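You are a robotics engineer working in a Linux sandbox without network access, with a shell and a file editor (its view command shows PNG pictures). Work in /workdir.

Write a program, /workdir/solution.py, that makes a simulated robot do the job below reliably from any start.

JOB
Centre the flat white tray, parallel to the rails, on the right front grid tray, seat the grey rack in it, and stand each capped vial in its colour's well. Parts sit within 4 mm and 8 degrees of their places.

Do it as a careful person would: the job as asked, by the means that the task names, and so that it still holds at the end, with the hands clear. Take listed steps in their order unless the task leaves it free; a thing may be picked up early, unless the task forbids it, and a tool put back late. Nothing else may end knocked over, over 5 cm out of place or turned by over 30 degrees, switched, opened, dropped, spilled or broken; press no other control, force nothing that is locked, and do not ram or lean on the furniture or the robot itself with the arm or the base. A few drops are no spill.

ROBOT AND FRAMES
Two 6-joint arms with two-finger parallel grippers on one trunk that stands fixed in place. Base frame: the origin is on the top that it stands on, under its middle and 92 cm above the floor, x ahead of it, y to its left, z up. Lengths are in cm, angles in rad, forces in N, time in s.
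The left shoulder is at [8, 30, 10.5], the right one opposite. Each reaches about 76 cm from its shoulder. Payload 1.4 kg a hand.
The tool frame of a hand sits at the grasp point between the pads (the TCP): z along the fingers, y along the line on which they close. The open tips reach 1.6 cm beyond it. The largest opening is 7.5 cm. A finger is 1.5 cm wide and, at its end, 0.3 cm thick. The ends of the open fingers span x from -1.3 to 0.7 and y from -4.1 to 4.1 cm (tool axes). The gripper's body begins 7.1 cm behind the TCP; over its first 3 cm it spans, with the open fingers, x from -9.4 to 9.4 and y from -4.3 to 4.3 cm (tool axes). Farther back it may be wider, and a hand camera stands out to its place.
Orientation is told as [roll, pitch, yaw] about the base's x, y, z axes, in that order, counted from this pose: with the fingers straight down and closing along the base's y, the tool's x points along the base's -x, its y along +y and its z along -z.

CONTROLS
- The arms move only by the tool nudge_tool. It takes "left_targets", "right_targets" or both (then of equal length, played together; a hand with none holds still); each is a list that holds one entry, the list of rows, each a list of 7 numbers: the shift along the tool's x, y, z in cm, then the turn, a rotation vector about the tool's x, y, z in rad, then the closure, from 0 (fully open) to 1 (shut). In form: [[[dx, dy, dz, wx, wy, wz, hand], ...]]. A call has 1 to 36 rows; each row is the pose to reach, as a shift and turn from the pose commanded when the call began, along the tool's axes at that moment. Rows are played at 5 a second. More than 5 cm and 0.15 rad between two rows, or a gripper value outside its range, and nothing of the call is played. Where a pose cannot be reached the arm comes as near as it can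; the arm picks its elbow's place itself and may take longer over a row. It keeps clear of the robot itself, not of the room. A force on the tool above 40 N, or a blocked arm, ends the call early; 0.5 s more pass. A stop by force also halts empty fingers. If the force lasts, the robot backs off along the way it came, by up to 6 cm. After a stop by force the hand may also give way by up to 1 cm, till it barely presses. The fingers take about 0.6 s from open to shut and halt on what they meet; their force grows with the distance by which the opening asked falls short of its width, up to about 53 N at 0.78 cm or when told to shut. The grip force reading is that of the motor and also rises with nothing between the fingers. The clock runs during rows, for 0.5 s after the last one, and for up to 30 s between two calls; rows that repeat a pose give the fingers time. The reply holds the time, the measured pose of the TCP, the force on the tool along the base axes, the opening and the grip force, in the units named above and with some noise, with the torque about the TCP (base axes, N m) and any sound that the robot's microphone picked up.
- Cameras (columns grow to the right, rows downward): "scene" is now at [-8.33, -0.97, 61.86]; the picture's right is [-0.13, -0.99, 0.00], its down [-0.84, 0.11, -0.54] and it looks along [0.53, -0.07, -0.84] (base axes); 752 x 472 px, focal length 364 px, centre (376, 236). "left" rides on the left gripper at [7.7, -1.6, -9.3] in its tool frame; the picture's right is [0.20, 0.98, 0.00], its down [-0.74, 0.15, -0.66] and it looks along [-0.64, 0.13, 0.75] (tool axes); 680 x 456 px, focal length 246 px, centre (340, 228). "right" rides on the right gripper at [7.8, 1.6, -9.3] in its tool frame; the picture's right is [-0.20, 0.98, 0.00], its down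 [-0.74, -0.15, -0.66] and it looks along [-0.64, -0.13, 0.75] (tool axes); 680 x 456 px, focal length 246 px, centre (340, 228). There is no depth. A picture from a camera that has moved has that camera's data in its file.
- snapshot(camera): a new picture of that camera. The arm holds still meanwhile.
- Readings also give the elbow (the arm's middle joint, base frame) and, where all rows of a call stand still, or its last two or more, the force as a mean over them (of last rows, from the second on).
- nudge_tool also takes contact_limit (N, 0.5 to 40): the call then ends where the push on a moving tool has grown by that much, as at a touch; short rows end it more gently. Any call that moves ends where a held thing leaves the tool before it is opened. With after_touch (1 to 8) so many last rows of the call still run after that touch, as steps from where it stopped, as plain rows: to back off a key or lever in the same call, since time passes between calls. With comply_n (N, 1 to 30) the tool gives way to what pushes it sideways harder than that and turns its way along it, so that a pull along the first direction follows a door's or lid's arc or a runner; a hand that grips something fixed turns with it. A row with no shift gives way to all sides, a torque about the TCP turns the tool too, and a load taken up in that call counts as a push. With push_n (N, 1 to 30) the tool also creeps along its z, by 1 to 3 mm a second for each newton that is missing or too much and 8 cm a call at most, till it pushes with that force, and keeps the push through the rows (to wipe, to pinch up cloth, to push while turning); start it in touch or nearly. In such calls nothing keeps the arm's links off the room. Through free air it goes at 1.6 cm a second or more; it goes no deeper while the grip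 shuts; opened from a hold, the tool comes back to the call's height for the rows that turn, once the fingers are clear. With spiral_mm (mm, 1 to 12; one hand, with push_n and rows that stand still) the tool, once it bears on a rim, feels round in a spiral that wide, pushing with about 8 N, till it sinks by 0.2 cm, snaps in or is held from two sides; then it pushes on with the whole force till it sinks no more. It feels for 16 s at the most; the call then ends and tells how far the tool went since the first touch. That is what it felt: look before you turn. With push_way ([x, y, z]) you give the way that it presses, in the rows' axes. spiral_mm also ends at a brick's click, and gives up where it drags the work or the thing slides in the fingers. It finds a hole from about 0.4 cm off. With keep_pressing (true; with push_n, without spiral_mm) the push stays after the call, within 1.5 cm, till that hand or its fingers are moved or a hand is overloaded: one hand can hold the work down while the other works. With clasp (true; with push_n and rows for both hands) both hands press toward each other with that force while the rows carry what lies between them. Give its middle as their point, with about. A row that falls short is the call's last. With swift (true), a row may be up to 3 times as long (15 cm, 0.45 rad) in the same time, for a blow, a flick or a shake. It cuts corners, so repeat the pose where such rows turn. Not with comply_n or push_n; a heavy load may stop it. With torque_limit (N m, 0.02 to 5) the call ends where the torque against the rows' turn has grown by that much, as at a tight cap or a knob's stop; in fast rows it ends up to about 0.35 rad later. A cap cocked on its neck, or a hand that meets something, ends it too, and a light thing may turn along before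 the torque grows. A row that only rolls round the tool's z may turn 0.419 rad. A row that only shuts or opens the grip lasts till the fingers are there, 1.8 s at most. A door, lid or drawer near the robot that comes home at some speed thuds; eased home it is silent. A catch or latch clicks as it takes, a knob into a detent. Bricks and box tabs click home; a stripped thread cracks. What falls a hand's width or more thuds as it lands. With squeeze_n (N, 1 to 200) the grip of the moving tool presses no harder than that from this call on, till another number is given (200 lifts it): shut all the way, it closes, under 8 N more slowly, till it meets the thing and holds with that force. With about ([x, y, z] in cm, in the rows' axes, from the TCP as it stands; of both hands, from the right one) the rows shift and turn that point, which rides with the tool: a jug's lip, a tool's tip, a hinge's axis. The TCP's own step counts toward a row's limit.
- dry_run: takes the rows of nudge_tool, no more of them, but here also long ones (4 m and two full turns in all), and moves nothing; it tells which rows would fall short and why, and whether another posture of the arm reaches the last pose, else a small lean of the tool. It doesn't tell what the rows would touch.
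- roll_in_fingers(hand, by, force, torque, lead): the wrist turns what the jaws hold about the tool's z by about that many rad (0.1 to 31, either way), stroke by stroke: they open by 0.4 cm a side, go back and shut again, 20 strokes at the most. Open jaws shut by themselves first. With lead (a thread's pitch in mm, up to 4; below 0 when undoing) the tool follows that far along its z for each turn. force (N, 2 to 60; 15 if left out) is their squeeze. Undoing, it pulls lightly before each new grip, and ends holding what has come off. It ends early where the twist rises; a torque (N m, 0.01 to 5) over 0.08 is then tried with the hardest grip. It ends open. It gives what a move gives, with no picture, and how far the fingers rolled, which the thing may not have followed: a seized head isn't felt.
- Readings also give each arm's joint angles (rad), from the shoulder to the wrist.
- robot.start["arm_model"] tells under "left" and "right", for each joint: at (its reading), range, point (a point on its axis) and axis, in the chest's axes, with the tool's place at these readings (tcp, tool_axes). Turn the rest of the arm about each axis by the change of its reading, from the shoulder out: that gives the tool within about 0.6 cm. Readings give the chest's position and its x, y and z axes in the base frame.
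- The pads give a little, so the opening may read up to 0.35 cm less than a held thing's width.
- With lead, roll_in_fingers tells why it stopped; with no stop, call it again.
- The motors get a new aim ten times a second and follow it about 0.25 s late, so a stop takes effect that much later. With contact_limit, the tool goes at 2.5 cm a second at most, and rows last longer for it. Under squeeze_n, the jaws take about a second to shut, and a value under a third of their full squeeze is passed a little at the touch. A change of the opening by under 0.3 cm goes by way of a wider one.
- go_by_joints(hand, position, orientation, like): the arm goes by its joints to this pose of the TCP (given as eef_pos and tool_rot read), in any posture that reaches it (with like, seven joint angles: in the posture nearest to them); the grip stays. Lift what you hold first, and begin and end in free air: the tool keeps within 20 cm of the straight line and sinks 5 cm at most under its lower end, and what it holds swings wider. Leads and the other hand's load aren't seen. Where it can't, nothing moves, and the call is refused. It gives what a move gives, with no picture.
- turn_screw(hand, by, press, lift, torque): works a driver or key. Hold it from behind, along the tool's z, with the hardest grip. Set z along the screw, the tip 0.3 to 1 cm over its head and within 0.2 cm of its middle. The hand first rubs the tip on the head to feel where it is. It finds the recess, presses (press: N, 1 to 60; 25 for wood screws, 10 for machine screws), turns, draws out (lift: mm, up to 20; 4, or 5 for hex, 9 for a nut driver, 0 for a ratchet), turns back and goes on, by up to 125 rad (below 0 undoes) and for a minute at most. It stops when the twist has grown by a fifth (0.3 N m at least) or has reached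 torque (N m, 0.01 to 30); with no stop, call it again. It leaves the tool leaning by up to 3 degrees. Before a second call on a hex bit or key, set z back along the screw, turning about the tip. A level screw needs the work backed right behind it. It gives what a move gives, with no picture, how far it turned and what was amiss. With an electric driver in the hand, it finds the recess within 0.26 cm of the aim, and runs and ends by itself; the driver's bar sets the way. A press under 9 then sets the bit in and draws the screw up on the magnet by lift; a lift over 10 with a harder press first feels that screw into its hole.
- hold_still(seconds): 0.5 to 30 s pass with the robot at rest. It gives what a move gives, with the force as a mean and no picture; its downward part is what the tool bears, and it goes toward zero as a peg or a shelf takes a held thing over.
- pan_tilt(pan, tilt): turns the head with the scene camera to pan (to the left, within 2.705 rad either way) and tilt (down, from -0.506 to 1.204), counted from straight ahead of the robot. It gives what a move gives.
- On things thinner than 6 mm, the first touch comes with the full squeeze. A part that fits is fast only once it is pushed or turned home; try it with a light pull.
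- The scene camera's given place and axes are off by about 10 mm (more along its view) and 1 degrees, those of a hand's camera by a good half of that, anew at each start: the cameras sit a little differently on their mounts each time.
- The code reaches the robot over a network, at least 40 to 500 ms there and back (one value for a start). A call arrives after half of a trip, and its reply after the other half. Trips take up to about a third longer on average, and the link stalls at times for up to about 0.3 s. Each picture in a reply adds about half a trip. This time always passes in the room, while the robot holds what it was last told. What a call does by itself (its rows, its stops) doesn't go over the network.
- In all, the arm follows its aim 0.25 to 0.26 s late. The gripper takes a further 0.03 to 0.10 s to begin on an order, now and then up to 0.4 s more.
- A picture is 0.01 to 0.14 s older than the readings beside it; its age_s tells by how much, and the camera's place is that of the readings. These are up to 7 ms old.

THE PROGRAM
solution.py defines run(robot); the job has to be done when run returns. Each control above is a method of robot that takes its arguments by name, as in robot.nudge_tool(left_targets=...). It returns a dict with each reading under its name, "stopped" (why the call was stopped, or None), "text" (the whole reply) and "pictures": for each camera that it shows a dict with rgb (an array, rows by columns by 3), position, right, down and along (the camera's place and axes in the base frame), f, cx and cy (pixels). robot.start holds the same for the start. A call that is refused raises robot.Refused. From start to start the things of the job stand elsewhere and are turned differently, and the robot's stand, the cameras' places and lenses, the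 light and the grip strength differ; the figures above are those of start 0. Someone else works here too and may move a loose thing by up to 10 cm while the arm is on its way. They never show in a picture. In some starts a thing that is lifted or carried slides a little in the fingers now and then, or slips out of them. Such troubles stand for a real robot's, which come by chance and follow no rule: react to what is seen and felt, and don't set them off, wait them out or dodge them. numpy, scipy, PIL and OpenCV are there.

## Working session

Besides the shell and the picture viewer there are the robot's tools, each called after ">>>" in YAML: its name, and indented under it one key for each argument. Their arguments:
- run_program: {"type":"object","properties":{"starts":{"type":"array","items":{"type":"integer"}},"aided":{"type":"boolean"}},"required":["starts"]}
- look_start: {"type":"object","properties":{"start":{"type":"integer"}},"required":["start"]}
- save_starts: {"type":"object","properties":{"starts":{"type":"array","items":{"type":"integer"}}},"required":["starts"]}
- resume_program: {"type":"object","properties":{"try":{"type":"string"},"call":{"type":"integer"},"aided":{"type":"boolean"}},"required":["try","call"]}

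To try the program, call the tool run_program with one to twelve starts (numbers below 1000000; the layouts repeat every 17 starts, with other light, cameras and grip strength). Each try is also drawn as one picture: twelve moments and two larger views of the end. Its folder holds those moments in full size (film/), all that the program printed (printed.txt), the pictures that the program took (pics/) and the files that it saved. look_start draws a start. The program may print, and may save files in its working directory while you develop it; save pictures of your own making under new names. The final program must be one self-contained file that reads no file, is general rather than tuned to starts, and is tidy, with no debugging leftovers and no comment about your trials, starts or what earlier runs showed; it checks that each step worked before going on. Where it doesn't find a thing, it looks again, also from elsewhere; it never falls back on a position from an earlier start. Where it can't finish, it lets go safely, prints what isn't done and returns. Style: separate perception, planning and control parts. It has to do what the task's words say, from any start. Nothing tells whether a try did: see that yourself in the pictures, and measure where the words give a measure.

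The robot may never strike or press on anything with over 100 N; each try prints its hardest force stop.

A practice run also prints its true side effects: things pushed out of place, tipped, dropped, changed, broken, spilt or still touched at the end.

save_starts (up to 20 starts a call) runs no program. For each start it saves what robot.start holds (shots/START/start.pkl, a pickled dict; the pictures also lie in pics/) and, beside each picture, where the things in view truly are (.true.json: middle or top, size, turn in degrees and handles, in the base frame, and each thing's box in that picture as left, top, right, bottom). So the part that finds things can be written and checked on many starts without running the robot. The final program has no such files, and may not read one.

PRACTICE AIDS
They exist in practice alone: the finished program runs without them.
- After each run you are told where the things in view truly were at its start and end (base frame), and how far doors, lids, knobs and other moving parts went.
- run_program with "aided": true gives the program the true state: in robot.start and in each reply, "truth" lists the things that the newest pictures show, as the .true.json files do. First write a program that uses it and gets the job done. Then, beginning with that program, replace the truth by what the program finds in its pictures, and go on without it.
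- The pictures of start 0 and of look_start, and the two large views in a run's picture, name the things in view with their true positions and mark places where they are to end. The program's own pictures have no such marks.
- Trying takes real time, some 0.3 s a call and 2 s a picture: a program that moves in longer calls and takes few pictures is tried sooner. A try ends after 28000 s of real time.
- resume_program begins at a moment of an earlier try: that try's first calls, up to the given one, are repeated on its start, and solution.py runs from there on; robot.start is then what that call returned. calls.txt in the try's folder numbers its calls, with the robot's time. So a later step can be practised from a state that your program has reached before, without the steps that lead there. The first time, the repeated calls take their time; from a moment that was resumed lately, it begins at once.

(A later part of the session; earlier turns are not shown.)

```bash
cd /workdir/dev; wc -l parts/*.py rec.py; cat rec.py; cat build.sh
```

```text
   61 parts/a_head.py
  134 parts/c_geom.py
  181 parts/d_view.py
  105 parts/e_grid.py
  181 parts/f_things.py
  292 parts/g_world.py
  100 parts/h_model.py
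  202 parts/i_plan.py
  202 parts/k_arm.py
  291 parts/m_job.py
   73 rec.py
 1822 total


# ---- development only ----
import pickle, time, traceback
np.set_printoptions(precision=2, suppress=True, linewidth=200)
class Recorder:
    def __init__(self, robot):
        self._robot, self.start, self.Refused, self.calls, self.truth = robot, robot.start, robot.Refused, [], {}
        self._keep(robot.start); self.pics = 0
    def _keep(self, reply):
        for t in reply.get("truth") or []:
            self.truth[t["name"].split()[0].split("-")[0]] = dict(t, call=len(self.calls))
    def __getattr__(self, name):
        def call(**kw):
            try:
                reply = getattr(self._robot, name)(**kw)
            except self.Refused as e:
                self.calls.append((name, kw, str(e))); raise
            slim = dict(reply); slim["pictures"] = {k: {a: b for a, b in v.items() if a != "rgb"} for k, v in (reply.get("pictures") or {}).items()}
            self.calls.append((name, kw, slim)); self._keep(reply)
            return reply
        return call
    def save(self):
        pickle.dump((self.start, self.calls), open("log.pkl", "wb"))
_run = run
def run(robot):
    robot = Recorder(robot); out = open("trace.txt", "w")
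    def say(*a): print(len(robot.calls), *" ".join(map(str, a)).split(), file=out, flush=True)
    def key(t): return {"white": "flat"}.get(t.name.split()[0], t.name.split()[0])
    def true(t):
        e, g = robot.truth.get(key(t)), robot.truth.get("central")
        return e and g and "T %s z%s f%s y%d t%s" % (np.array(e["centre"][:2]) - g["centre"][:2], e["centre"][2], e["foot_top_z"][0], e["yaw"] + 90, e["tilt"])
    def d(T): c = change_between(np.eye(4), T); return np.r_[c[:3], np.degrees(c[3:])]
    def wrap(cls, name, after=None, before=None):
        f = getattr(cls, name, None)
        if f is None: return
        def g(self, *a, **k):
                if before: say(name, *before(self, *a, **k))
            r = f(self, *a, **k)
                if after: say("  " + name, *after(r, self, *a, **k))
            return r
        setattr(cls, name, g)
    last = {}
    for c in (Tray, Rack, Vial):
        def w(f=c.fit):
            def g(s, *a, **k): r = f(s, *a, **k); last[r.pose.tobytes()] = (r.agreeing, round(r.share, 2)); last[0] = max(last.get(0, (0, 0)), (r.agreeing, round(r.share, 2))); return r
            return g
        c.fit = w()
    def show(t): b = last.pop(0, 0); return (t.name.split()[0], d(t.pose), last.get(t.pose.tobytes()) or ("none", b), true(t))
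    wrap(Station, "track", lambda r, s, v, t, *a: (r, *show(t)))
    wrap(Station, "locate", lambda r, s, v, t, *a: (r, *show(t)))
    wrap(Station, "follow_held", lambda r, s, v, t, tool, grip: (*show(t), "SLID" * int(gap(t.pose, tool @ inverse(grip), 3) > 0.3)))
    wrap(Station, "judge", lambda r, s, v, t: (t.name, t.placed))
    wrap(Station, "fit", lambda r, s, *a, **k: ("grid", r is not None and d(r.pose)))
    wrap(Arm, "reach", lambda r, s, T, tol: (tol, change_between(T, s.tool)[:3]))
    wrap(Arm, "lower", lambda r, s, T, *a: (r, change_between(T, s.tool)[:3], "z", T[2, 3].round(2), robot.calls[-1][2][s.hand + "_wrist_force"]))
    wrap(Arm, "grasp", lambda r, s, *a: (s.width,))
    wrap(ArmModel, "learn", lambda r, s, *a: (r.round(1), s.errors[:3], np.degrees(s.errors[3:12]).round(1)))
    def desc(T): y = yaw_of(T); return "%d/%d" % (round(np.degrees(y)), round(np.degrees(turn_vector(FINGERS_DOWN @ turn(-y * UP) @ T[:3, :3])[1])))
    wrap(Job, "pick", before=lambda s, t, p: (p.arm.hand, t.name, desc(t.pose @ p.grip), p.grip[:2, 3], p.aside, round(p.cost, 1), "===="))
    wrap(Job, "carry", lambda r, s, arm, *a: (desc(arm.tool),))
    wrap(Job, "set_down", before=lambda s, arm, T: (d(T), "----"))
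    wrap(Job, "search", before=lambda s, t: (t.name,))
    import builtins
    def log_print(*a, **k):
        if "file" not in k: say("!!!!", *a); a = (len(robot.calls), *a)
        builtins.print(*a, **k)
    globals()["print"] = log_print; Job.attempt.__globals__["print"] = log_print
    try: _run(robot)
    except Exception: traceback.print_exc(limit=-4)
    robot.save()
#!/bin/bash
cd /workdir/dev; cat parts/*.py > sol.py
if [ "$1" = dev ]; then cat sol.py rec.py > ../solution.py; elif [ "$1" = final ]; then cp sol.py ../solution.py; fi
```

```bash
cd /workdir/dev; cat parts/m_job.py
```

```text
# ======================================================================================================
# The job's steps
# ======================================================================================================

class Job:
    HEAD_TILT = 0.98
    MOST_TRIES = 10
    FEELING_WAYS = [(0, 0), (0, 0), (0.18, 0), (-0.18, 0), (0, 0.18), (0, -0.18)]

    def __init__(self, robot):
        self.robot, self.station = robot, Station()
        self.left, self.right = self.arms = Arm(robot, "left"), Arm(robot, "right")
        self.working_arms = []
        self.parking = {self.left: parking_posture(0), self.right: parking_posture(1)}
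        self.pan = robot.start["head pan, tilt"][0]
        self.scene_frame = np.eye(4)
        self.fixtures = []

    # --- Getting about ---

    def solids(self, *left_out):
        return self.fixtures + [thing.solid() for thing in self.station.known(*left_out)]

    def solids_around(self, thing, where):
        """What the hand has to keep clear of with a thing at this pose. Its place leaves room for the fingers."""
        return self.solids(thing, *(thing.supports() if gap(where, thing.goal(), 0) < 2 else []))

    def travel(self, arm, joints, settling=Arm.SETTLING):
        points = hand_cloud(arm.opening)
        if arm.load:
            points = np.r_[points, apply(inverse(arm.grip), cloud([arm.load.corners()], 12))]
        arm.renew_aim()
        arm.follow(route(arm.model, arm.joints, joints, points, self.solids(arm.load)), settling)

    def park(self, *left_out):
        for arm in self.arms:
            if arm not in left_out and abs(arm.joints - self.parking[arm]).max() > 0.1:
                self.travel(arm, self.parking[arm], settling=0)

    def bring(self, arm, joints):
        """Bring one arm into a posture, with the other one out of its way."""
        self.park(arm)
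        self.travel(arm, joints)

    # --- Looking ---

    def scene(self, aside=0.0, up=0.0):
        self.park()
        self.robot.pan_tilt(pan=self.pan + aside, tilt=self.HEAD_TILT - up)
        view = View(self.robot.snapshot(camera="scene")["pictures"]["scene"])
        view.camera = self.scene_frame @ view.camera
        return view

    def overview(self, points):
        """A hand camera's view from above of these points, or None where no arm gets there."""
        points, middle = np.array(points, float), np.mean(points, 0)
        for arm in sorted(self.working_arms, key=lambda arm: length(arm.tool[:3, 3] - middle)):
            postures = overview_postures(arm.model, middle, self.solids())
            for joints in sorted(postures, key=lambda joints: -arm.would_show(joints, points).sum()):
                self.park(arm)
                if arm.may_take(joints):
                    arm.opening = FULL_OPENING
                    self.travel(arm, joints)
                    return arm.look()
        return None

    def search(self, thing):
        """Look for a thing from one place after another: where it was last, by the head, over the bench and rails."""
        lookouts = [(self.scene, aside) for aside in (0, 0.4, -0.4)]
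        lookouts += [(self.overview, [(x, y, 0)]) for y in (-15, 5, -35, 25, 45) for x in (-28, -2)]
        if thing.tries:
            lookouts.insert(thing.tries % 3 == 0, (self.overview, apply(thing.pose, thing.corners())))
        for view in filter(None, (look(where) for look, where in lookouts)):
            self.station.survey(view)
            if not thing.lost:
                return
        thing.tries += 3
        raise Trouble(f"the {thing.name} is nowhere to be seen")

    def find_station(self):
        for aside, up in itertools.product((0, 0.4, -0.4), (0, 0.2)):
            frame = self.station.found_in(self.scene(aside, up))
            if frame is not None:
                break
        else:
            raise Trouble("the grid trays are nowhere to be seen")
        self.scene_frame, robot = frame, flat_pose(*frame[:2, 3], 0, yaw_of(frame))
        self.fixtures = fixtures(robot, [arm.model.points[0] for arm in self.arms], self.station.grids)
        for arm in self.arms:
            arm.model.robot = robot
            self.parking[arm] = widest_parking(arm.model, self.fixtures)

    def calibrate(self, arm):
        """Learn where the hand and its camera truly are, by looking at the grid trays in several postures."""
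        looks = []
        for joints in calibration_postures(arm.model, self.station.grids, self.solids(), 9):
            if self.attempt(self.bring, arm, joints):
                looks.append((arm.look(), arm.joints))
        if len(looks) > 4 and arm.calibrated_by(looks, self.station):
            self.working_arms.append(arm)
        else:
            raise Trouble(f"the {arm.hand} arm could not be calibrated")

    def inspect(self, latest=None):
        """Measure from above whether the latest thing and those placed before it sit in their places."""
        tray = self.station.tray
        view = self.overview(apply(tray.goal(), tray.corners()))
        if not (view and self.station.ties(view)):
            view = self.scene()
            if not self.station.ties(view):
                raise Trouble("the grid tray was not seen")
        for thing in self.station.things:
            if view.shows(apply(thing.pose, thing.corners())).mean() > 0.7 if thing.placed else thing is latest:
                self.station.judge(view, thing)

    # --- Choosing a move ---

    def plan_move(self, thing, start, goal):
        """The best plan whose postures the robot allows, or None."""
        solids = functools.partial(self.solids_around, thing)
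        for plan in plan_moves(self.working_arms, thing, start, solids(start), goal, solids(goal)):
            self.park(plan.arm)
            ends = plan.start @ taking_stance(HANDLING[type(thing)], plan)[0], plan.goal @ plan.grip
            if all(plan.arm.may_take(plan.arm.model.nearest_joints(end)) for end in ends):
                return plan
        return None

    def plan_setting_aside(self, thing):
        """A move to a free spot of the bench from which the thing can later be brought to its place."""
        for spot in free_spots(thing, self.right.model.robot[1, 3], self.solids(thing)):
            plan = self.plan_move(thing, thing.pose, spot)
            if plan and self.plan_move(thing, spot, thing.goal()):
                return plan
        raise Trouble("no hand can take it from where it is")

    # --- Picking up ---

    def approach(self, thing, plan):
        """Bring the open fingers around a thing, looking again on the way down."""
        arm, handling, expected = plan.arm, HANDLING[type(thing)], thing.pose
        stance, arm.opening = taking_stance(handling, plan)
        self.bring(arm, arm.model.nearest_joints(raised(expected @ stance, handling.rise + 4)))
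        view = arm.look()
        if not self.station.locate(view, thing, 12):
            raise Trouble("it was gone when the hand came")
        if self.station.notices_moves(view, thing) or thing.shift_from(expected) > 2:
            raise Trouble("things had moved when the hand came")
        thing.pose = thing.alike(expected)
        arm.reach(raised(thing.pose @ stance, handling.rise), 0.12)
        self.look_closely(arm, thing)
        if not arm.lower(thing.pose @ stance, 0.6):
            raise Trouble("the fingers met something on their way down")
        view = self.look_closely(arm, thing)
        if thing is self.station.tray and thing.shift_from(thing.goal()) < 3 and thing.shift_from(expected) < 0.8:
            thing.pose[1, 3] = (self.station.pose_in(view) @ expected)[1, 3]

    def look_closely(self, arm, thing):
        view = arm.look()
        if not self.station.track(view, thing, thing.close_spread):
            raise Trouble("it was lost from sight")
        return view

    def pick(self, thing, plan):
        arm, thing.placed = plan.arm, False
        thing.failed_grips.append(plan.grip)
        self.approach(thing, plan)
        arm.grasp(thing, plan.grip[:3, 3])
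        self.check_grip(arm)
        thing.failed_grips.pop()
        arm.reach(arm.lift(3), 0.3)
        self.check_grip(arm)

    def check_grip(self, arm):
        """See whether and how the fingers still hold their load. Returns the view."""
        if not arm.holds():
            raise Trouble("it is not between the fingers")
        view = arm.look()
        self.station.follow_held(view, arm.load, arm.tool, arm.load.grip_at_width(arm.grip, arm.width))
        arm.grip = inverse(arm.load.pose) @ arm.tool
        return view

    # --- Putting down ---

    def carry(self, arm, goal, height):
        """Carry the load above a goal, anew if it slides on the way. Returns the spin with which it arrives."""
        handling, solids = HANDLING[type(arm.load)], self.solids_around(arm.load, goal)
        for _ in range(4):
            grip = arm.grip
            spin = next((spin for _, spin in leaving_spins(arm.model, handling, goal, grip, solids)
                         if arm.may_take(arm.model.nearest_joints(goal @ spin @ grip))), None)
            if spin is None:
                break
            self.bring(arm, arm.model.nearest_joints(raised(goal @ spin @ grip, height)))
            self.check_grip(arm)
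            if gap(grip, arm.grip) < 0.8:
                return spin
        raise Trouble("it cannot be put down as it is held")

    def set_down(self, arm, spot):
        goal = spot @ self.carry(arm, spot, 2.5)
        arm.reach(raised(goal @ arm.grip, 0.8), 0.2)
        self.check_grip(arm)
        arm.lower(raised(goal @ arm.grip, -0.2))
        arm.release()

    def seat(self, arm):
        """Line the load up with its place, lower it in and let go. Where it catches, feel a little to each side."""
        thing, depth = arm.load, HANDLING[type(arm.load)].depth
        spin = self.carry(arm, thing.goal(), depth + 2.5)
        for aside in self.FEELING_WAYS:
            for tolerance in (0.15, 0.08):
                goal = self.station.goal_in(self.check_grip(arm), thing) @ spin
                tool = goal @ arm.grip @ pose((*aside, 0))
                arm.reach(raised(tool, depth + 0.6), tolerance)
            if arm.lower(raised(tool, max(depth - 0.9, 0))):
                arm.lower(raised(tool, -0.2))
                arm.release()
                thing.note_seating()
                return
            arm.lift(1.5)
        raise Trouble("it would not go into its place")

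    # --- The job as a whole ---

    def recover(self, arm):
        """After a trouble, put back what the hand still holds, and get the fingers clear."""
        if arm.holds():
            with contextlib.suppress(Trouble, self.robot.Refused):
                arm.lift(2)
                self.set_down(arm, arm.origin)
        if arm.holds():
            arm.feel_down()
            arm.release()
        elif arm.load:
            arm.load.pose, arm.load = at_height(arm.tool @ inverse(arm.grip), GRID_TOP / 2), None
        if arm.tool[2, 3] < 12:
            arm.set_opening(min(max(arm.opening, arm.width + 1), FULL_OPENING))
            arm.lift(4)

    def attempt(self, step, *arguments):
        """Take a step, and tell whether it went through."""
        try:
            step(*arguments)
            return True
        except (Trouble, self.robot.Refused) as trouble:
            print(f"Setback: {trouble}")
        for arm in self.arms:
            with contextlib.suppress(Trouble, self.robot.Refused):
                self.recover(arm)
        return False

    def handle(self, thing):
        """Bring a thing to its place; where that cannot be done in one move or is not due yet, to a free spot."""
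        if thing.is_due() and thing.sits():
            self.inspect(thing)
            return
        placing = thing.is_due() and self.plan_move(thing, thing.pose, thing.goal())
        plan = placing or self.plan_setting_aside(thing)
        self.pick(thing, plan)
        if not placing:
            self.set_down(plan.arm, plan.goal)
            return
        self.seat(plan.arm)
        if thing in self.station.vials:
            self.station.judge_in_rack(plan.arm.look(), thing)
        else:
            self.inspect(thing)

    def do(self):
        if not self.attempt(self.find_station):
            return
        for arm in 2 * self.arms:
            if arm not in self.working_arms:
                self.attempt(self.calibrate, arm)
        while thing := self.station.next_thing(self.MOST_TRIES):
            if thing.lost:
                self.attempt(self.search, thing)
            else:
                thing.tries += 1
                if not self.attempt(self.handle, thing):
                    thing.lost, thing.placed = True, False
            if not self.station.next_thing(self.MOST_TRIES):
                self.attempt(self.inspect)


def run(robot):
    job = Job(robot)
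    job.do()
    job.attempt(job.park)
    for thing in job.station.unplaced():
        print(f"Not done: the {thing.name} is not in its place.")
```

```bash
cd /workdir/dev; cat parts/k_arm.py
```

```text
# ======================================================================================================
# Control
# ======================================================================================================

class Arm:
    """Moves one arm truly to where it is wanted, though its joints are soft and have friction."""

    FRICTION = np.array([0.006, 0.019, 0.013, 0.015, 0.011, 0.013])
    SETTLING, SETTLING_WAYS = 1.4, np.array([1, 1, 1, -1, 1, 1])
    ROWS_A_CALL = 36

    def __init__(self, robot, hand):
        self.robot, self.hand = robot, hand
        self.model = ArmModel(robot.start["arm_model"][hand], robot.start["chest position"])
        self.note(robot.start)
        self.forget_aim()
        self.opening = FULL_OPENING
        self.verdicts = {}
        self.viewfinder = View(robot.start["pictures"][hand])
        self.mount = inverse(self.model.read(self.joints)) @ self.viewfinder.camera
        self.load, self.grip, self.origin = None, None, None

    @property
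    def tool(self):
        return self.model.tool(self.joints)

    def note(self, reply):
        """Take in a reply's readings. The tool's pose is read more finely than the joints are."""
        axes = Rotation.from_euler("xyz", reply[f"{self.hand}_tool_rot"]).as_matrix() @ FINGERS_DOWN
        rough = np.array(reply[f"{self.hand}_joint angles"])[self.model.used]
        self.joints = self.model.joints_reading(pose(reply[f"{self.hand}_eef_pos"], axes), rough)
        self.width = reply[f"{self.hand}_width"]

    def look(self):
        return self.set_in_station(View(self.robot.snapshot(camera=self.hand)["pictures"][self.hand]), self.joints)

    def set_in_station(self, view, joints):
        """Give a view of this hand its true camera pose, and mark what the gripper covers."""
        tool = self.model.tool(joints)
        view.camera = tool @ self.mount
        view.set_gripper([apply(tool, hull) for hull in gripper_hulls(self.width)])
        return view

    def would_show(self, joints, points):
        return self.set_in_station(self.viewfinder, joints).shows(points)

    def calibrated_by(self, looks, station):
        """Learn the camera's mount and the arm's errors from (view, joints). Tells whether enough of them agree."""
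        mount = find_mount([view for view, _ in looks], self.mount)
        if mount is None:
            return False
        self.mount = mount
        for spread in (loose(3, 0.08), loose(0.4, 0.015)):
            seen = [(joints, station.sighting(self.set_in_station(view, joints), mount, spread)) for view, joints in looks]
            sightings = [(joints, *sighting) for joints, sighting in seen if sighting]
            if len(sightings) < 3:
                return False
            left = self.model.learn(sightings)
        return (left < 5).sum() > 4

    def stride(self, before, after):
        """How far the tool moves between two postures, weighing its turn as a row's limits do."""
        return gap(self.model.read(before), self.model.read(after), 33)

    def rows(self, aims):
        """The rows that lead from the present aim through these joint angles; their turn may pass half a circle."""
        start, rows, before = inverse(self.model.read(self.aim)), [], np.zeros(3)
        for aim in aims:
            change = change_between(np.eye(4), start @ self.model.read(aim))
            before = min(change[3:], change[3:] - 2 * np.pi * unit(change[3:]), key=lambda way: length(way - before))
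            rows.append(np.r_[change[:3], before, 1 - self.opening / FULL_OPENING].tolist())
        return rows

    def play(self, aims, **options):
        """Aim the motors at these joint angles, one after the other."""
        aims, steps = list(np.clip(aims, *self.model.stops)), []
        for before, after in zip([self.aim] + aims, aims):
            steps += list(np.linspace(before, after, 2 + int(self.stride(before, after) / 4.6))[1:])
        while steps:
            rows = list(itertools.takewhile(lambda row: length(row[3:6]) < 2.9, self.rows(steps[:self.ROWS_A_CALL])))
            reply = self.robot.nudge_tool(**{f"{self.hand}_targets": [rows]}, **options)
            self.aim, steps = steps[len(rows) - 1], steps[len(rows):]
            self.note(reply)
            self.check_arrival(reply)

    def check_arrival(self, reply):
        cut_short = any("out of reach" in key for key in reply)
        if cut_short or reply["stopped"] or self.stride(self.aim, self.joints) > 5:
            self.forget_aim()
            reason = "out of reach" if cut_short else reply["stopped"] or "held back"
            raise (OutOfReach if cut_short else Trouble)(f"the {self.hand} arm did not get there: {reason}")

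    def follow(self, path, settling=0.0):
        """Lead the joints along a path, aiming beyond it by what friction holds each of them back; then aim at
        the middle of that play, so that the arm stands still. Settling, they back off by so many times that much
        and all come in from the same sides, which repeats well; what they miss by is allowed for from then on."""
        at, ways, aims, end = self.joints, np.zeros(6), [], path[-1] + self.bias
        for joints in path:
            turning = abs(joints - at) > 0.002
            ways, at = np.where(turning, np.sign(joints - at), ways), np.where(turning, joints, at)
            aims.append(joints + self.bias + ways * self.FRICTION)
        if settling:
            aims[-1:] = [end - self.SETTLING_WAYS * (settling * self.FRICTION + 0.006)] * 2
            aims += [end + self.SETTLING_WAYS * (self.FRICTION - left) for left in (0.0056, 0.0028, 0.0008, 0)]
        self.play(aims + [aims[-1], end])
        if settling:
            self.bias = np.clip(self.bias + 0.85 * (path[-1] - self.joints), -0.05, 0.05)

    def reach(self, tool, tolerance):
        """Go straight to a pose in free air, and settle there until within tolerance sideways."""
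        path = line(self.model, self.joints, tool)
        for effort in (1, 1, 1.1, 1.25, 1.4, 1.6, 1.8):
            self.follow(path, self.SETTLING * min(effort, 1.4))
            path = path[-1:]
            if length(change_between(self.tool, tool) * (1, 1, 0.3, 3, 3, 3)) < tolerance * effort:
                return
        if gap(self.tool, tool) > 0.7:
            self.forget_aim()
            raise Trouble(f"the {self.hand} hand fell short of its aim")

    def lower(self, tool, step=0.4):
        """Go gently down to a pose, aiming a little deeper where the tool lags. Tells whether it got there."""
        path, deeper = line(self.model, self.joints, tool, step), 0.0
        for _ in range(3):
            self.follow(path)
            lag = self.tool[2, 3] - tool[2, 3]
            if lag < 0.25:
                break
            deeper += min(0.8 * lag, 0.4)
            path = [self.model.nearest_joints(raised(tool, -deeper), path[-1])]
        return lag < 0.4

    def feel_down(self):
        """Go down until something is touched, to the bench at the most."""
        path = line(self.model, self.joints, at_height(self.tool, 2.0), 0.5)
        with contextlib.suppress(Trouble):
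            self.play([joints + self.bias for joints in path], contact_limit=10)

    def lift(self, height):
        """Rise straight up, or aslant where the robot's own body is in the way. Returns the pose aimed at."""
        start = self.tool
        for aside in (0 * UP, *compass(4)):
            lifted = pose(aside + height * UP) @ start
            with contextlib.suppress(OutOfReach):
                self.follow(line(self.model, self.joints, lifted, 0.8))
                return lifted
        raise Trouble(f"the {self.hand} hand cannot rise")

    def may_take(self, joints):
        """Whether the robot, which keeps clear of itself, would let the arm down into this posture with some play."""
        key = tuple(joints.round(2))
        if key not in self.verdicts:
            shifts = [0.45 * aside + height * UP for height in (8, 5, 3, 1.3, -0.4) for aside in compass(4)]
            trials = [self.model.nearest_joints(pose(shift) @ self.model.tool(joints), joints) for shift in shifts]
            rows = self.rows([*np.linspace(self.aim, trials[0], 9)[1:-1], *trials])
            reply = self.robot.dry_run(**{f"{self.hand}_targets": [rows]})
            self.verdicts[key] = not any("fall short" in remark for remark in reply)
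        return self.verdicts[key]

    def set_opening(self, opening, **options):
        self.opening = opening
        self.play([self.aim] * 3, **options)

    def grasp(self, thing, point):
        """Shut the fingers, which centres this point of the thing between them."""
        self.set_opening(0, squeeze_n=HANDLING[type(thing)].squeeze)
        held = inverse(self.tool) @ thing.pose
        held[1, 3] -= apply(held, point)[1]
        self.load, self.grip, self.origin = thing, inverse(held), thing.pose

    def holds(self):
        least, most = HANDLING[type(self.load)].widths if self.load else (0, 0)
        return least < self.width < most

    def release(self):
        """Stop pressing, open the fingers and rise clear of the load."""
        thing, handling = self.load, HANDLING[type(self.load)]
        self.bias = np.zeros(6)
        self.play([self.joints] * 2)
        thing.pose, self.load = self.tool @ inverse(self.grip), None
        self.set_opening(handling.leaving)
        self.lift(handling.rise + 0.5)

    def forget_aim(self):
        """After a move was cut short, the motors' aim is only known to be near the joints."""
        self.aim, self.aim_is_known, self.bias = self.joints, False, np.zeros(6)

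    def renew_aim(self):
        """In free air an unknown aim can be set anew; where the robot refuses that, it is left for later."""
        if self.aim_is_known:
            return
        aim, read = self.joints, self.model.read(self.joints)
        with contextlib.suppress(self.robot.Refused):
            reply = self.robot.go_by_joints(
                hand=self.hand, position=read[:3, 3].tolist(),
                orientation=Rotation.from_matrix(read[:3, :3] @ FINGERS_DOWN).as_euler("xyz").tolist(),
                like=np.insert(aim, np.flatnonzero(~self.model.used), 0).tolist())
            self.aim, self.aim_is_known, self.bias = aim, True, np.zeros(6)
            self.note(reply)
            self.check_arrival(reply)
```

```bash
cd /workdir/dev; cat parts/a_head.py parts/g_world.py
```

```text
"""Set the white tray on the right front grid tray, seat the rack in it and stand the vials in their wells.

Lengths are in cm and angles in rad. Poses are 4 x 4 matrices in the station frame, unless named otherwise. That frame
lies at bench level under the middle of the right front grid tray, with y along the rails and z up. A thing's own
frame lies in the middle of its foot, with y along its length.

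The parts of this file: shapes and geometry, perception, planning, control, and the job's steps.
"""
import contextlib
import functools
import itertools
from collections import namedtuple

import cv2
import numpy as np
from scipy.optimize import linear_sum_assignment
from scipy.spatial import ConvexHull
from scipy.spatial.transform import Rotation

# ======================================================================================================
# Shapes and geometry
# ======================================================================================================

UP = np.array([0.0, 0.0, 1.0])
FINGERS_DOWN = np.diag([-1.0, 1.0, -1.0])
FULL_OPENING = 7.5
TOLERANCE = 0.38
GRIPPER_CENTRE, WRIST_POINT = (-4.4, 0, -9), (-4.4, 0, -16.5)

# The free stretch of the bench, between the rails, the control panel and the equipment at its left end.
BENCH_X, BENCH_Y = (-55, -15.5), (-43, 75)
PANEL_TOP = 10

GRID_TOP = 2.8
GRID_HALF = np.array([11.6, 11.0])
GRID_HOLE_RADIUS = 1.43
GRID_PITCH = np.array([3.645, 3.245, 0])
GRID_HOLES = np.array([GRID_PITCH * (i - 2, j - 2.5, 0) + GRID_TOP * UP for i in range(5) for j in range(6)])

TRAY_HALF, TRAY_INNER_HALF, TRAY_POCKET_HALF = (4.7, 16.1), (3.7, 15.1), (2.65, 14.05)
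TRAY_TOP, TRAY_LEDGE, TRAY_FLOOR = 1.8, 1.1, 0.48

RACK_HALF, RACK_TOP = (2.35, 13.7), 2.4
RING_RADII = (1.44, 2.05)
WELL_DEPTH = 1.6
HUES = {"red": 1, "orange": 27, "yellow": 52, "green": 135, "blue": 222, "purple": 265}
WELLS = {colour: np.array([0, 4.5 * (2.5 - i), RACK_TOP]) for i, colour in enumerate(HUES)}

VIAL_RADIUS, VIAL_TOP = 1.25, 5.25
CAP_MIDDLE = 5.1

# The opaque pieces of a vial: its coloured cap, the crimp below that, and the pale cake at its bottom.
Drum = namedtuple("Drum", "radius low high")
CAP, CRIMP, CAKE = Drum(1.11, 4.99, 5.21), Drum(1.03, 4.3, 4.99), Drum(1.11, 0.14, 1.24)

# An upright box, grown sideways by a radius.
Solid = namedtuple("Solid", "pose half top radius")

# An arm's base as solids: its column, and the ridge over its foot plate that the robot keeps the hands out of.
ARM_BASE = [((0, 0), 14, 4.8), ((0, 10), 7, 0)]

# --- What is known of the station ---------------------------------------------------------------------

class Thing:
    """A part of the job: its shape, where it belongs on its support, and where it was last seen."""

    radius = 0.0
    first_tolerance, last_tolerance = 0.2, TOLERANCE
    least_agreeing = 40
    close_spread = resting(0.2, 0.02)
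    held_spread = np.array([0.3, 0.05, 0.3, 0.04, 0.1, 0.02])
    slides = list(itertools.product((0, 0.7), (0, -0.15, 0.15)))

    def __init__(self, name, support, place):
        self.name, self.support, self.place = name, support, pose(place)
        self.pose, self.lost, self.placed = self.goal(), True, False
        self.goal_height = self.pose[2, 3]
        self.tolerance = self.first_tolerance
        self.tries, self.seatings, self.failed_grips = 0, 0, []

    def supports(self):
        return [self.support] + self.support.supports() if self.support else []

    def is_due(self):
        return all(support.placed for support in self.supports())

    def goal(self):
        return self.support.pose @ self.place if self.support else self.place

    def solid(self):
        return Solid(self.pose, self.half, self.top, self.radius)

    def corners(self):
        return box(self.half, self.top)

    def alike(self, other):
        """Of the poses that look the same as the thing's own, the one nearest to another."""
        return self.pose

    def shift_from(self, other):
        return gap(self.alike(other), other, 5)

    def sits(self):
        change = change_between(self.goal(), self.alike(self.goal()))
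        return length(change[:2]) < self.tolerance and abs(change[2]) < 0.35 and length(change[3:]) < 0.05

    def note_seating(self):
        """Early seatings are asked for more than the job's tolerance, to allow for errors of sight."""
        self.tolerance = min(self.first_tolerance + 0.03 * self.seatings, self.last_tolerance)
        self.seatings += 1

    def trusts(self, fit):
        return fit.share >= 0.4 and fit.agreeing >= self.least_agreeing

    def upsets(self, view, guesses, half):
        """Beliefs for the thing lying askew, as after a fall, where it was guessed to be level."""
        top = pose(self.top * UP)
        for guess, roll in itertools.product(guesses, (0, -0.3, 0.3)):
            yield Belief(guess @ top @ pose(-self.top * UP @ turn((0, -roll, 0)), turn((0, roll, 0))),
                         loose(1, 0.1), top, FAR_REACHES)

    def grip_at_width(self, grip, width):
        """The grip as the fingers' opening tells it."""
        return grip


class Tray(Thing):
    """From close by, little shows where the tray lies along its own length."""

    half, top = TRAY_HALF, TRAY_TOP
    close_spread = Thing.close_spread * (1, 0.01, 1, 1, 1, 1)
    held_spread = np.array([0.003, 0.02, 0.003, 0.02, 0.02, 0.01])
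    slides = Thing.slides[:3]

    def fit(self, view, belief, bodies):
        return fit_tray(view, belief, bodies)

    def guesses(self, view, centre, half):
        rough = tray_guesses(view, centre, half, np.radians(np.arange(-45, 46, 3)))
        return [guess @ pose((0, along, 0)) for guess in rough for along in (0, -1.2, 1.2)]

    def grip_at_width(self, grip, width):
        """Once it has slid past its ledge, the tray hangs by its narrower rim."""
        outward = np.sign(grip[0, 3]) * (TRAY_HALF[0] - width / 2) - grip[0, 3]
        return pose((outward, 0, abs(outward))) @ grip if abs(outward) > 0.3 else grip


class Rack(Thing):
    """Once the rack is down in the tray's pocket, that keeps it in its place."""

    half, top = RACK_HALF, RACK_TOP
    first_tolerance, last_tolerance = 0.32, 0.46

    def fit(self, view, belief, bodies):
        return fit_rack(view, belief, bodies)

    def guesses(self, view, centre, half):
        return rack_guesses(view, centre, half)


class Vial(Thing):
    """Once a vial is down in its well, that centres it more finely than the cameras can tell."""

    half, top, radius = (0, 0), VIAL_TOP, VIAL_RADIUS
    first_tolerance, last_tolerance = 0.6, 0.8
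    least_agreeing = 25
    held_spread = np.array([0.2, 0.01, 0.2, 0.003, 0.1, 0.003])
    slides = list(itertools.product((0, 0.9, 1.8), (0, -0.3, 0.3)))

    def __init__(self, colour, rack):
        super().__init__(f"{colour} vial", rack, WELLS[colour] - WELL_DEPTH * UP)
        self.colour = colour

    def corners(self):
        return cylinder(VIAL_RADIUS, 0, VIAL_TOP)

    def alike(self, other):
        return self.pose @ flat_pose(0, 0, 0, yaw_of(inverse(self.pose) @ other))

    def fit(self, view, belief, bodies):
        return fit_vial(view, self.colour, belief, bodies)

    def trusts(self, fit):
        """Only in a well can a vial sink into its supports."""
        sunk = clearance(apply(fit.pose, [0.6 * UP]), [below.solid() for below in self.supports() if below.placed]) == 0
        to_wells = apply(self.support.pose, list(WELLS.values())) - fit.pose[:3, 3]
        return super().trusts(fit) and (not sunk or length(to_wells[:, :2]).min() < 0.8)

    def caps(self, view, centre, half):
        return [cap for cap in cap_places(view, self.colour, centre[2], self.support.pose) if length(cap - centre) < half]

    def guesses(self, view, centre, half):
        return [pose(cap - CAP_MIDDLE * UP) for cap in self.caps(view, centre + CAP_MIDDLE * UP, half)]

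    def upsets(self, view, guesses, half):
        """Beliefs for the vial leaning or lying on the bench or on what is higher. That shows only from nearby."""
        for level, standing in itertools.product((0, GRID_TOP, self.goal_height + 1), (True, False)):
            centre = at_height(guesses[0], level + (CAP_MIDDLE if standing else VIAL_RADIUS))[:3, 3]
            spread = np.array([0.5, 0.5, 0.8 if level else 0.1, *((0.1, 0.1, 0.01) if standing else (0.01, 0.01, 0.2))])
            for cap in self.caps(view, centre, half):
                if length(cap - view.eye) < 32 and (cap[0] > BENCH_X[1] or not level):
                    turned = [lying(cap, yaw) for yaw in np.radians(range(0, 360, 20))]
                    for guess in [pose(cap - CAP_MIDDLE * UP)] if standing else turned:
                        yield Belief(guess, spread, inverse(guess) @ pose(cap))


class Station:
    """The grid trays and the job's things."""

    def __init__(self):
        self.grids = []
        self.tray = Tray("white tray", None, GRID_TOP * UP)
        self.rack = Rack("grey rack", self.tray, TRAY_FLOOR * UP)
        self.vials = [Vial(colour, self.rack) for colour in HUES]
        self.things = [self.tray, self.rack] + self.vials

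    def known(self, *left_out):
        return [thing for thing in self.things if not thing.lost and thing not in left_out]

    def unplaced(self):
        return [thing for thing in self.things if not (thing.placed and thing.is_due())]

    def next_thing(self, most_tries):
        """The thing to see to next: a lost one, else one that is due or has to come off that one first. Or None."""
        due = [thing for thing in self.unplaced() if (thing.lost or thing.is_due()) and thing.tries < most_tries]
        thing = min(due, key=lambda thing: thing.tries - 2.5 * thing.lost, default=None)
        loads = [load for load in self.known()
                 if thing in load.supports() and load.shift_from(load.goal()) < 2 and load.tries < most_tries]
        return loads[-1] if loads and not (thing.lost or thing.sits()) else thing

    def bodies(self, *left_out):
        """The corners of the things that may hide others."""
        return [apply(thing.pose, thing.corners()) for thing in self.known(*left_out)]

    def found_in(self, view):
        """Find the grid trays in a view given in the robot's frame. Returns that frame's pose in the station as
        this camera has it, or None."""
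        grids = find_grids(view)
        if not grids:
            return None
        rough = inverse(grids[0])
        view.camera = rough @ view.camera
        fit, self.grids = fit_grids(view, [rough @ grid for grid in grids], np.eye(4), loose(2, 0.03), 0.6)
        return fit and inverse(fit.pose) @ rough

    def fit(self, view):
        return fit_grids(view, self.grids, np.eye(4), loose(0.3, 0.01), 0.03, self.bodies())[0]

    def pose_in(self, view):
        """The station's own pose as this view has it; as it is believed, where the grid trays do not show."""
        fit = self.fit(view)
        return fit.pose if fit else np.eye(4)

    def ties(self, view):
        """Correct a view's camera pose by the grid trays in it. Tells whether they show."""
        fit = self.fit(view)
        if fit:
            view.move_by(inverse(fit.pose))
        return fit is not None

    def best_pose(self, view, thing, usual, unusual=()):
        """The pose that fits best from the usual beliefs, unless an unusual one does clearly better; or None."""
        best, best_merit = None, 0
        for beliefs, weight in ((usual, 1), (unusual, 0.72)):
            for fit in filter(thing.trusts, (thing.fit(view, belief, self.bodies(thing)) for belief in beliefs)):
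                merit = weight * fit.agreeing ** 0.5 * fit.share ** 1.5
                if merit > best_merit:
                    best, best_merit = fit, merit
            if best and best.share > 0.85:
                break
        return best and best.pose

    def track(self, view, thing, spread):
        """Refine a thing's pose, known within spread. Tells whether the view shows it there."""
        return self.note(thing, self.best_pose(view, thing, [Belief(thing.pose, spread)]))

    def follow_held(self, view, thing, tool, grip):
        """Set a held thing's pose: as the grip has it, unless the view clearly shows that it has slid."""
        thing.pose, pads = tool @ inverse(grip), grip @ pose(UP)
        slid = [pads @ offset((0, 0, -down, 0, pivot, 0)) for down, pivot in thing.slides]
        self.note(thing, self.best_pose(
            view, thing, [Belief(thing.pose, 0.15 * thing.held_spread, pads, NEAR_REACHES)],
            [Belief(thing.pose @ pads @ inverse(at), thing.held_spread, at, FAR_REACHES) for at in slid]))

    def find(self, view, thing, expected, half):
        """The pose of a thing that the view shows resting within half of an expected pose, or None."""
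        guesses = [expected] + [
            guess for height in (0, thing.goal_height)
            for guess in thing.guesses(view, at_height(expected, height)[:3, 3], half)
            if any((abs(guess - grid)[:2, 3] < GRID_HALF).all() for grid in self.grids) == (height > 0)]
        return self.best_pose(view, thing, [Belief(guess, resting(1, 0.05)) for guess in guesses],
                              thing.upsets(view, guesses, half))

    @staticmethod
    def note(thing, found):
        if found is not None:
            thing.pose, thing.lost = found, False
        return found is not None

    def locate(self, view, thing, half):
        """Find a thing within half of its last pose, and note the new one. Tells whether the view shows it."""
        return self.note(thing, self.find(view, thing, thing.pose, half))

    def notices_moves(self, view, thing):
        """Tell whether another vial has been moved into the neighbourhood of a thing, and note where it stands."""
        for vial in (vial for vial in self.known(thing) if vial in self.vials and not vial.placed):
            found = self.find(view, vial, vial.pose, 12)
            if found is not None and gap(found, vial.pose, 0) > 2 and gap(found, thing.pose, 0) < 15:
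                return self.note(vial, found)
        return False

    def survey(self, view):
        """Look over the whole station for the things whose place is not known."""
        for thing, centre, half in ((self.tray, (0, -20, 0), 25), (self.rack, (-25, 0, 0), 45)):
            if thing.lost:
                self.note(thing, self.find(view, thing, pose(centre), half))
        if not self.rack.lost:
            caps = find_caps(view, self.bodies(*self.vials))
            for vial in self.vials:
                if vial.lost and not (view.eye[2] < 40 and self.locate(view, vial, 80)):
                    self.note(vial, caps.get(vial.colour))

    def goal_in(self, view, thing):
        """A thing's place as this view has it."""
        if thing.support is not self.rack:
            return self.pose_in(view) @ thing.goal()
        if not (self.track(view, self.rack, loose(0.3, 0.01)) or self.locate(view, self.rack, 3)):
            self.rack.lost, self.rack.placed = True, False
            raise Trouble("the rack was not seen in its place")
        return thing.goal()

    def judge(self, view, thing):
        """Note whether a thing sits in its place."""
        thing.lost = not self.locate(view, thing, 12)
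        thing.placed = not thing.lost and thing.sits()
        if thing.placed:
            thing.tolerance = thing.last_tolerance

    def judge_in_rack(self, view, vial):
        self.goal_in(view, vial)
        self.judge(view, vial)

    def sighting(self, view, mount, spread):
        """The true pose of the tool that carries this view's camera, and its covariance; or None."""
        fit, self.grids = fit_grids(view, self.grids, match_holes(view, self.grids, spread), loose(1, 0.03), 0.05)
        if fit is None:
            return None
        tool = inverse(fit.pose) @ view.camera @ inverse(mount)
        to_tool = np.eye(6)
        to_tool[:3, 3:] = np.cross(tool[:3, 3], np.eye(3))
        return tool, to_tool @ np.linalg.inv(fit.information + 1e-3 * np.eye(6)) @ to_tool.T
```

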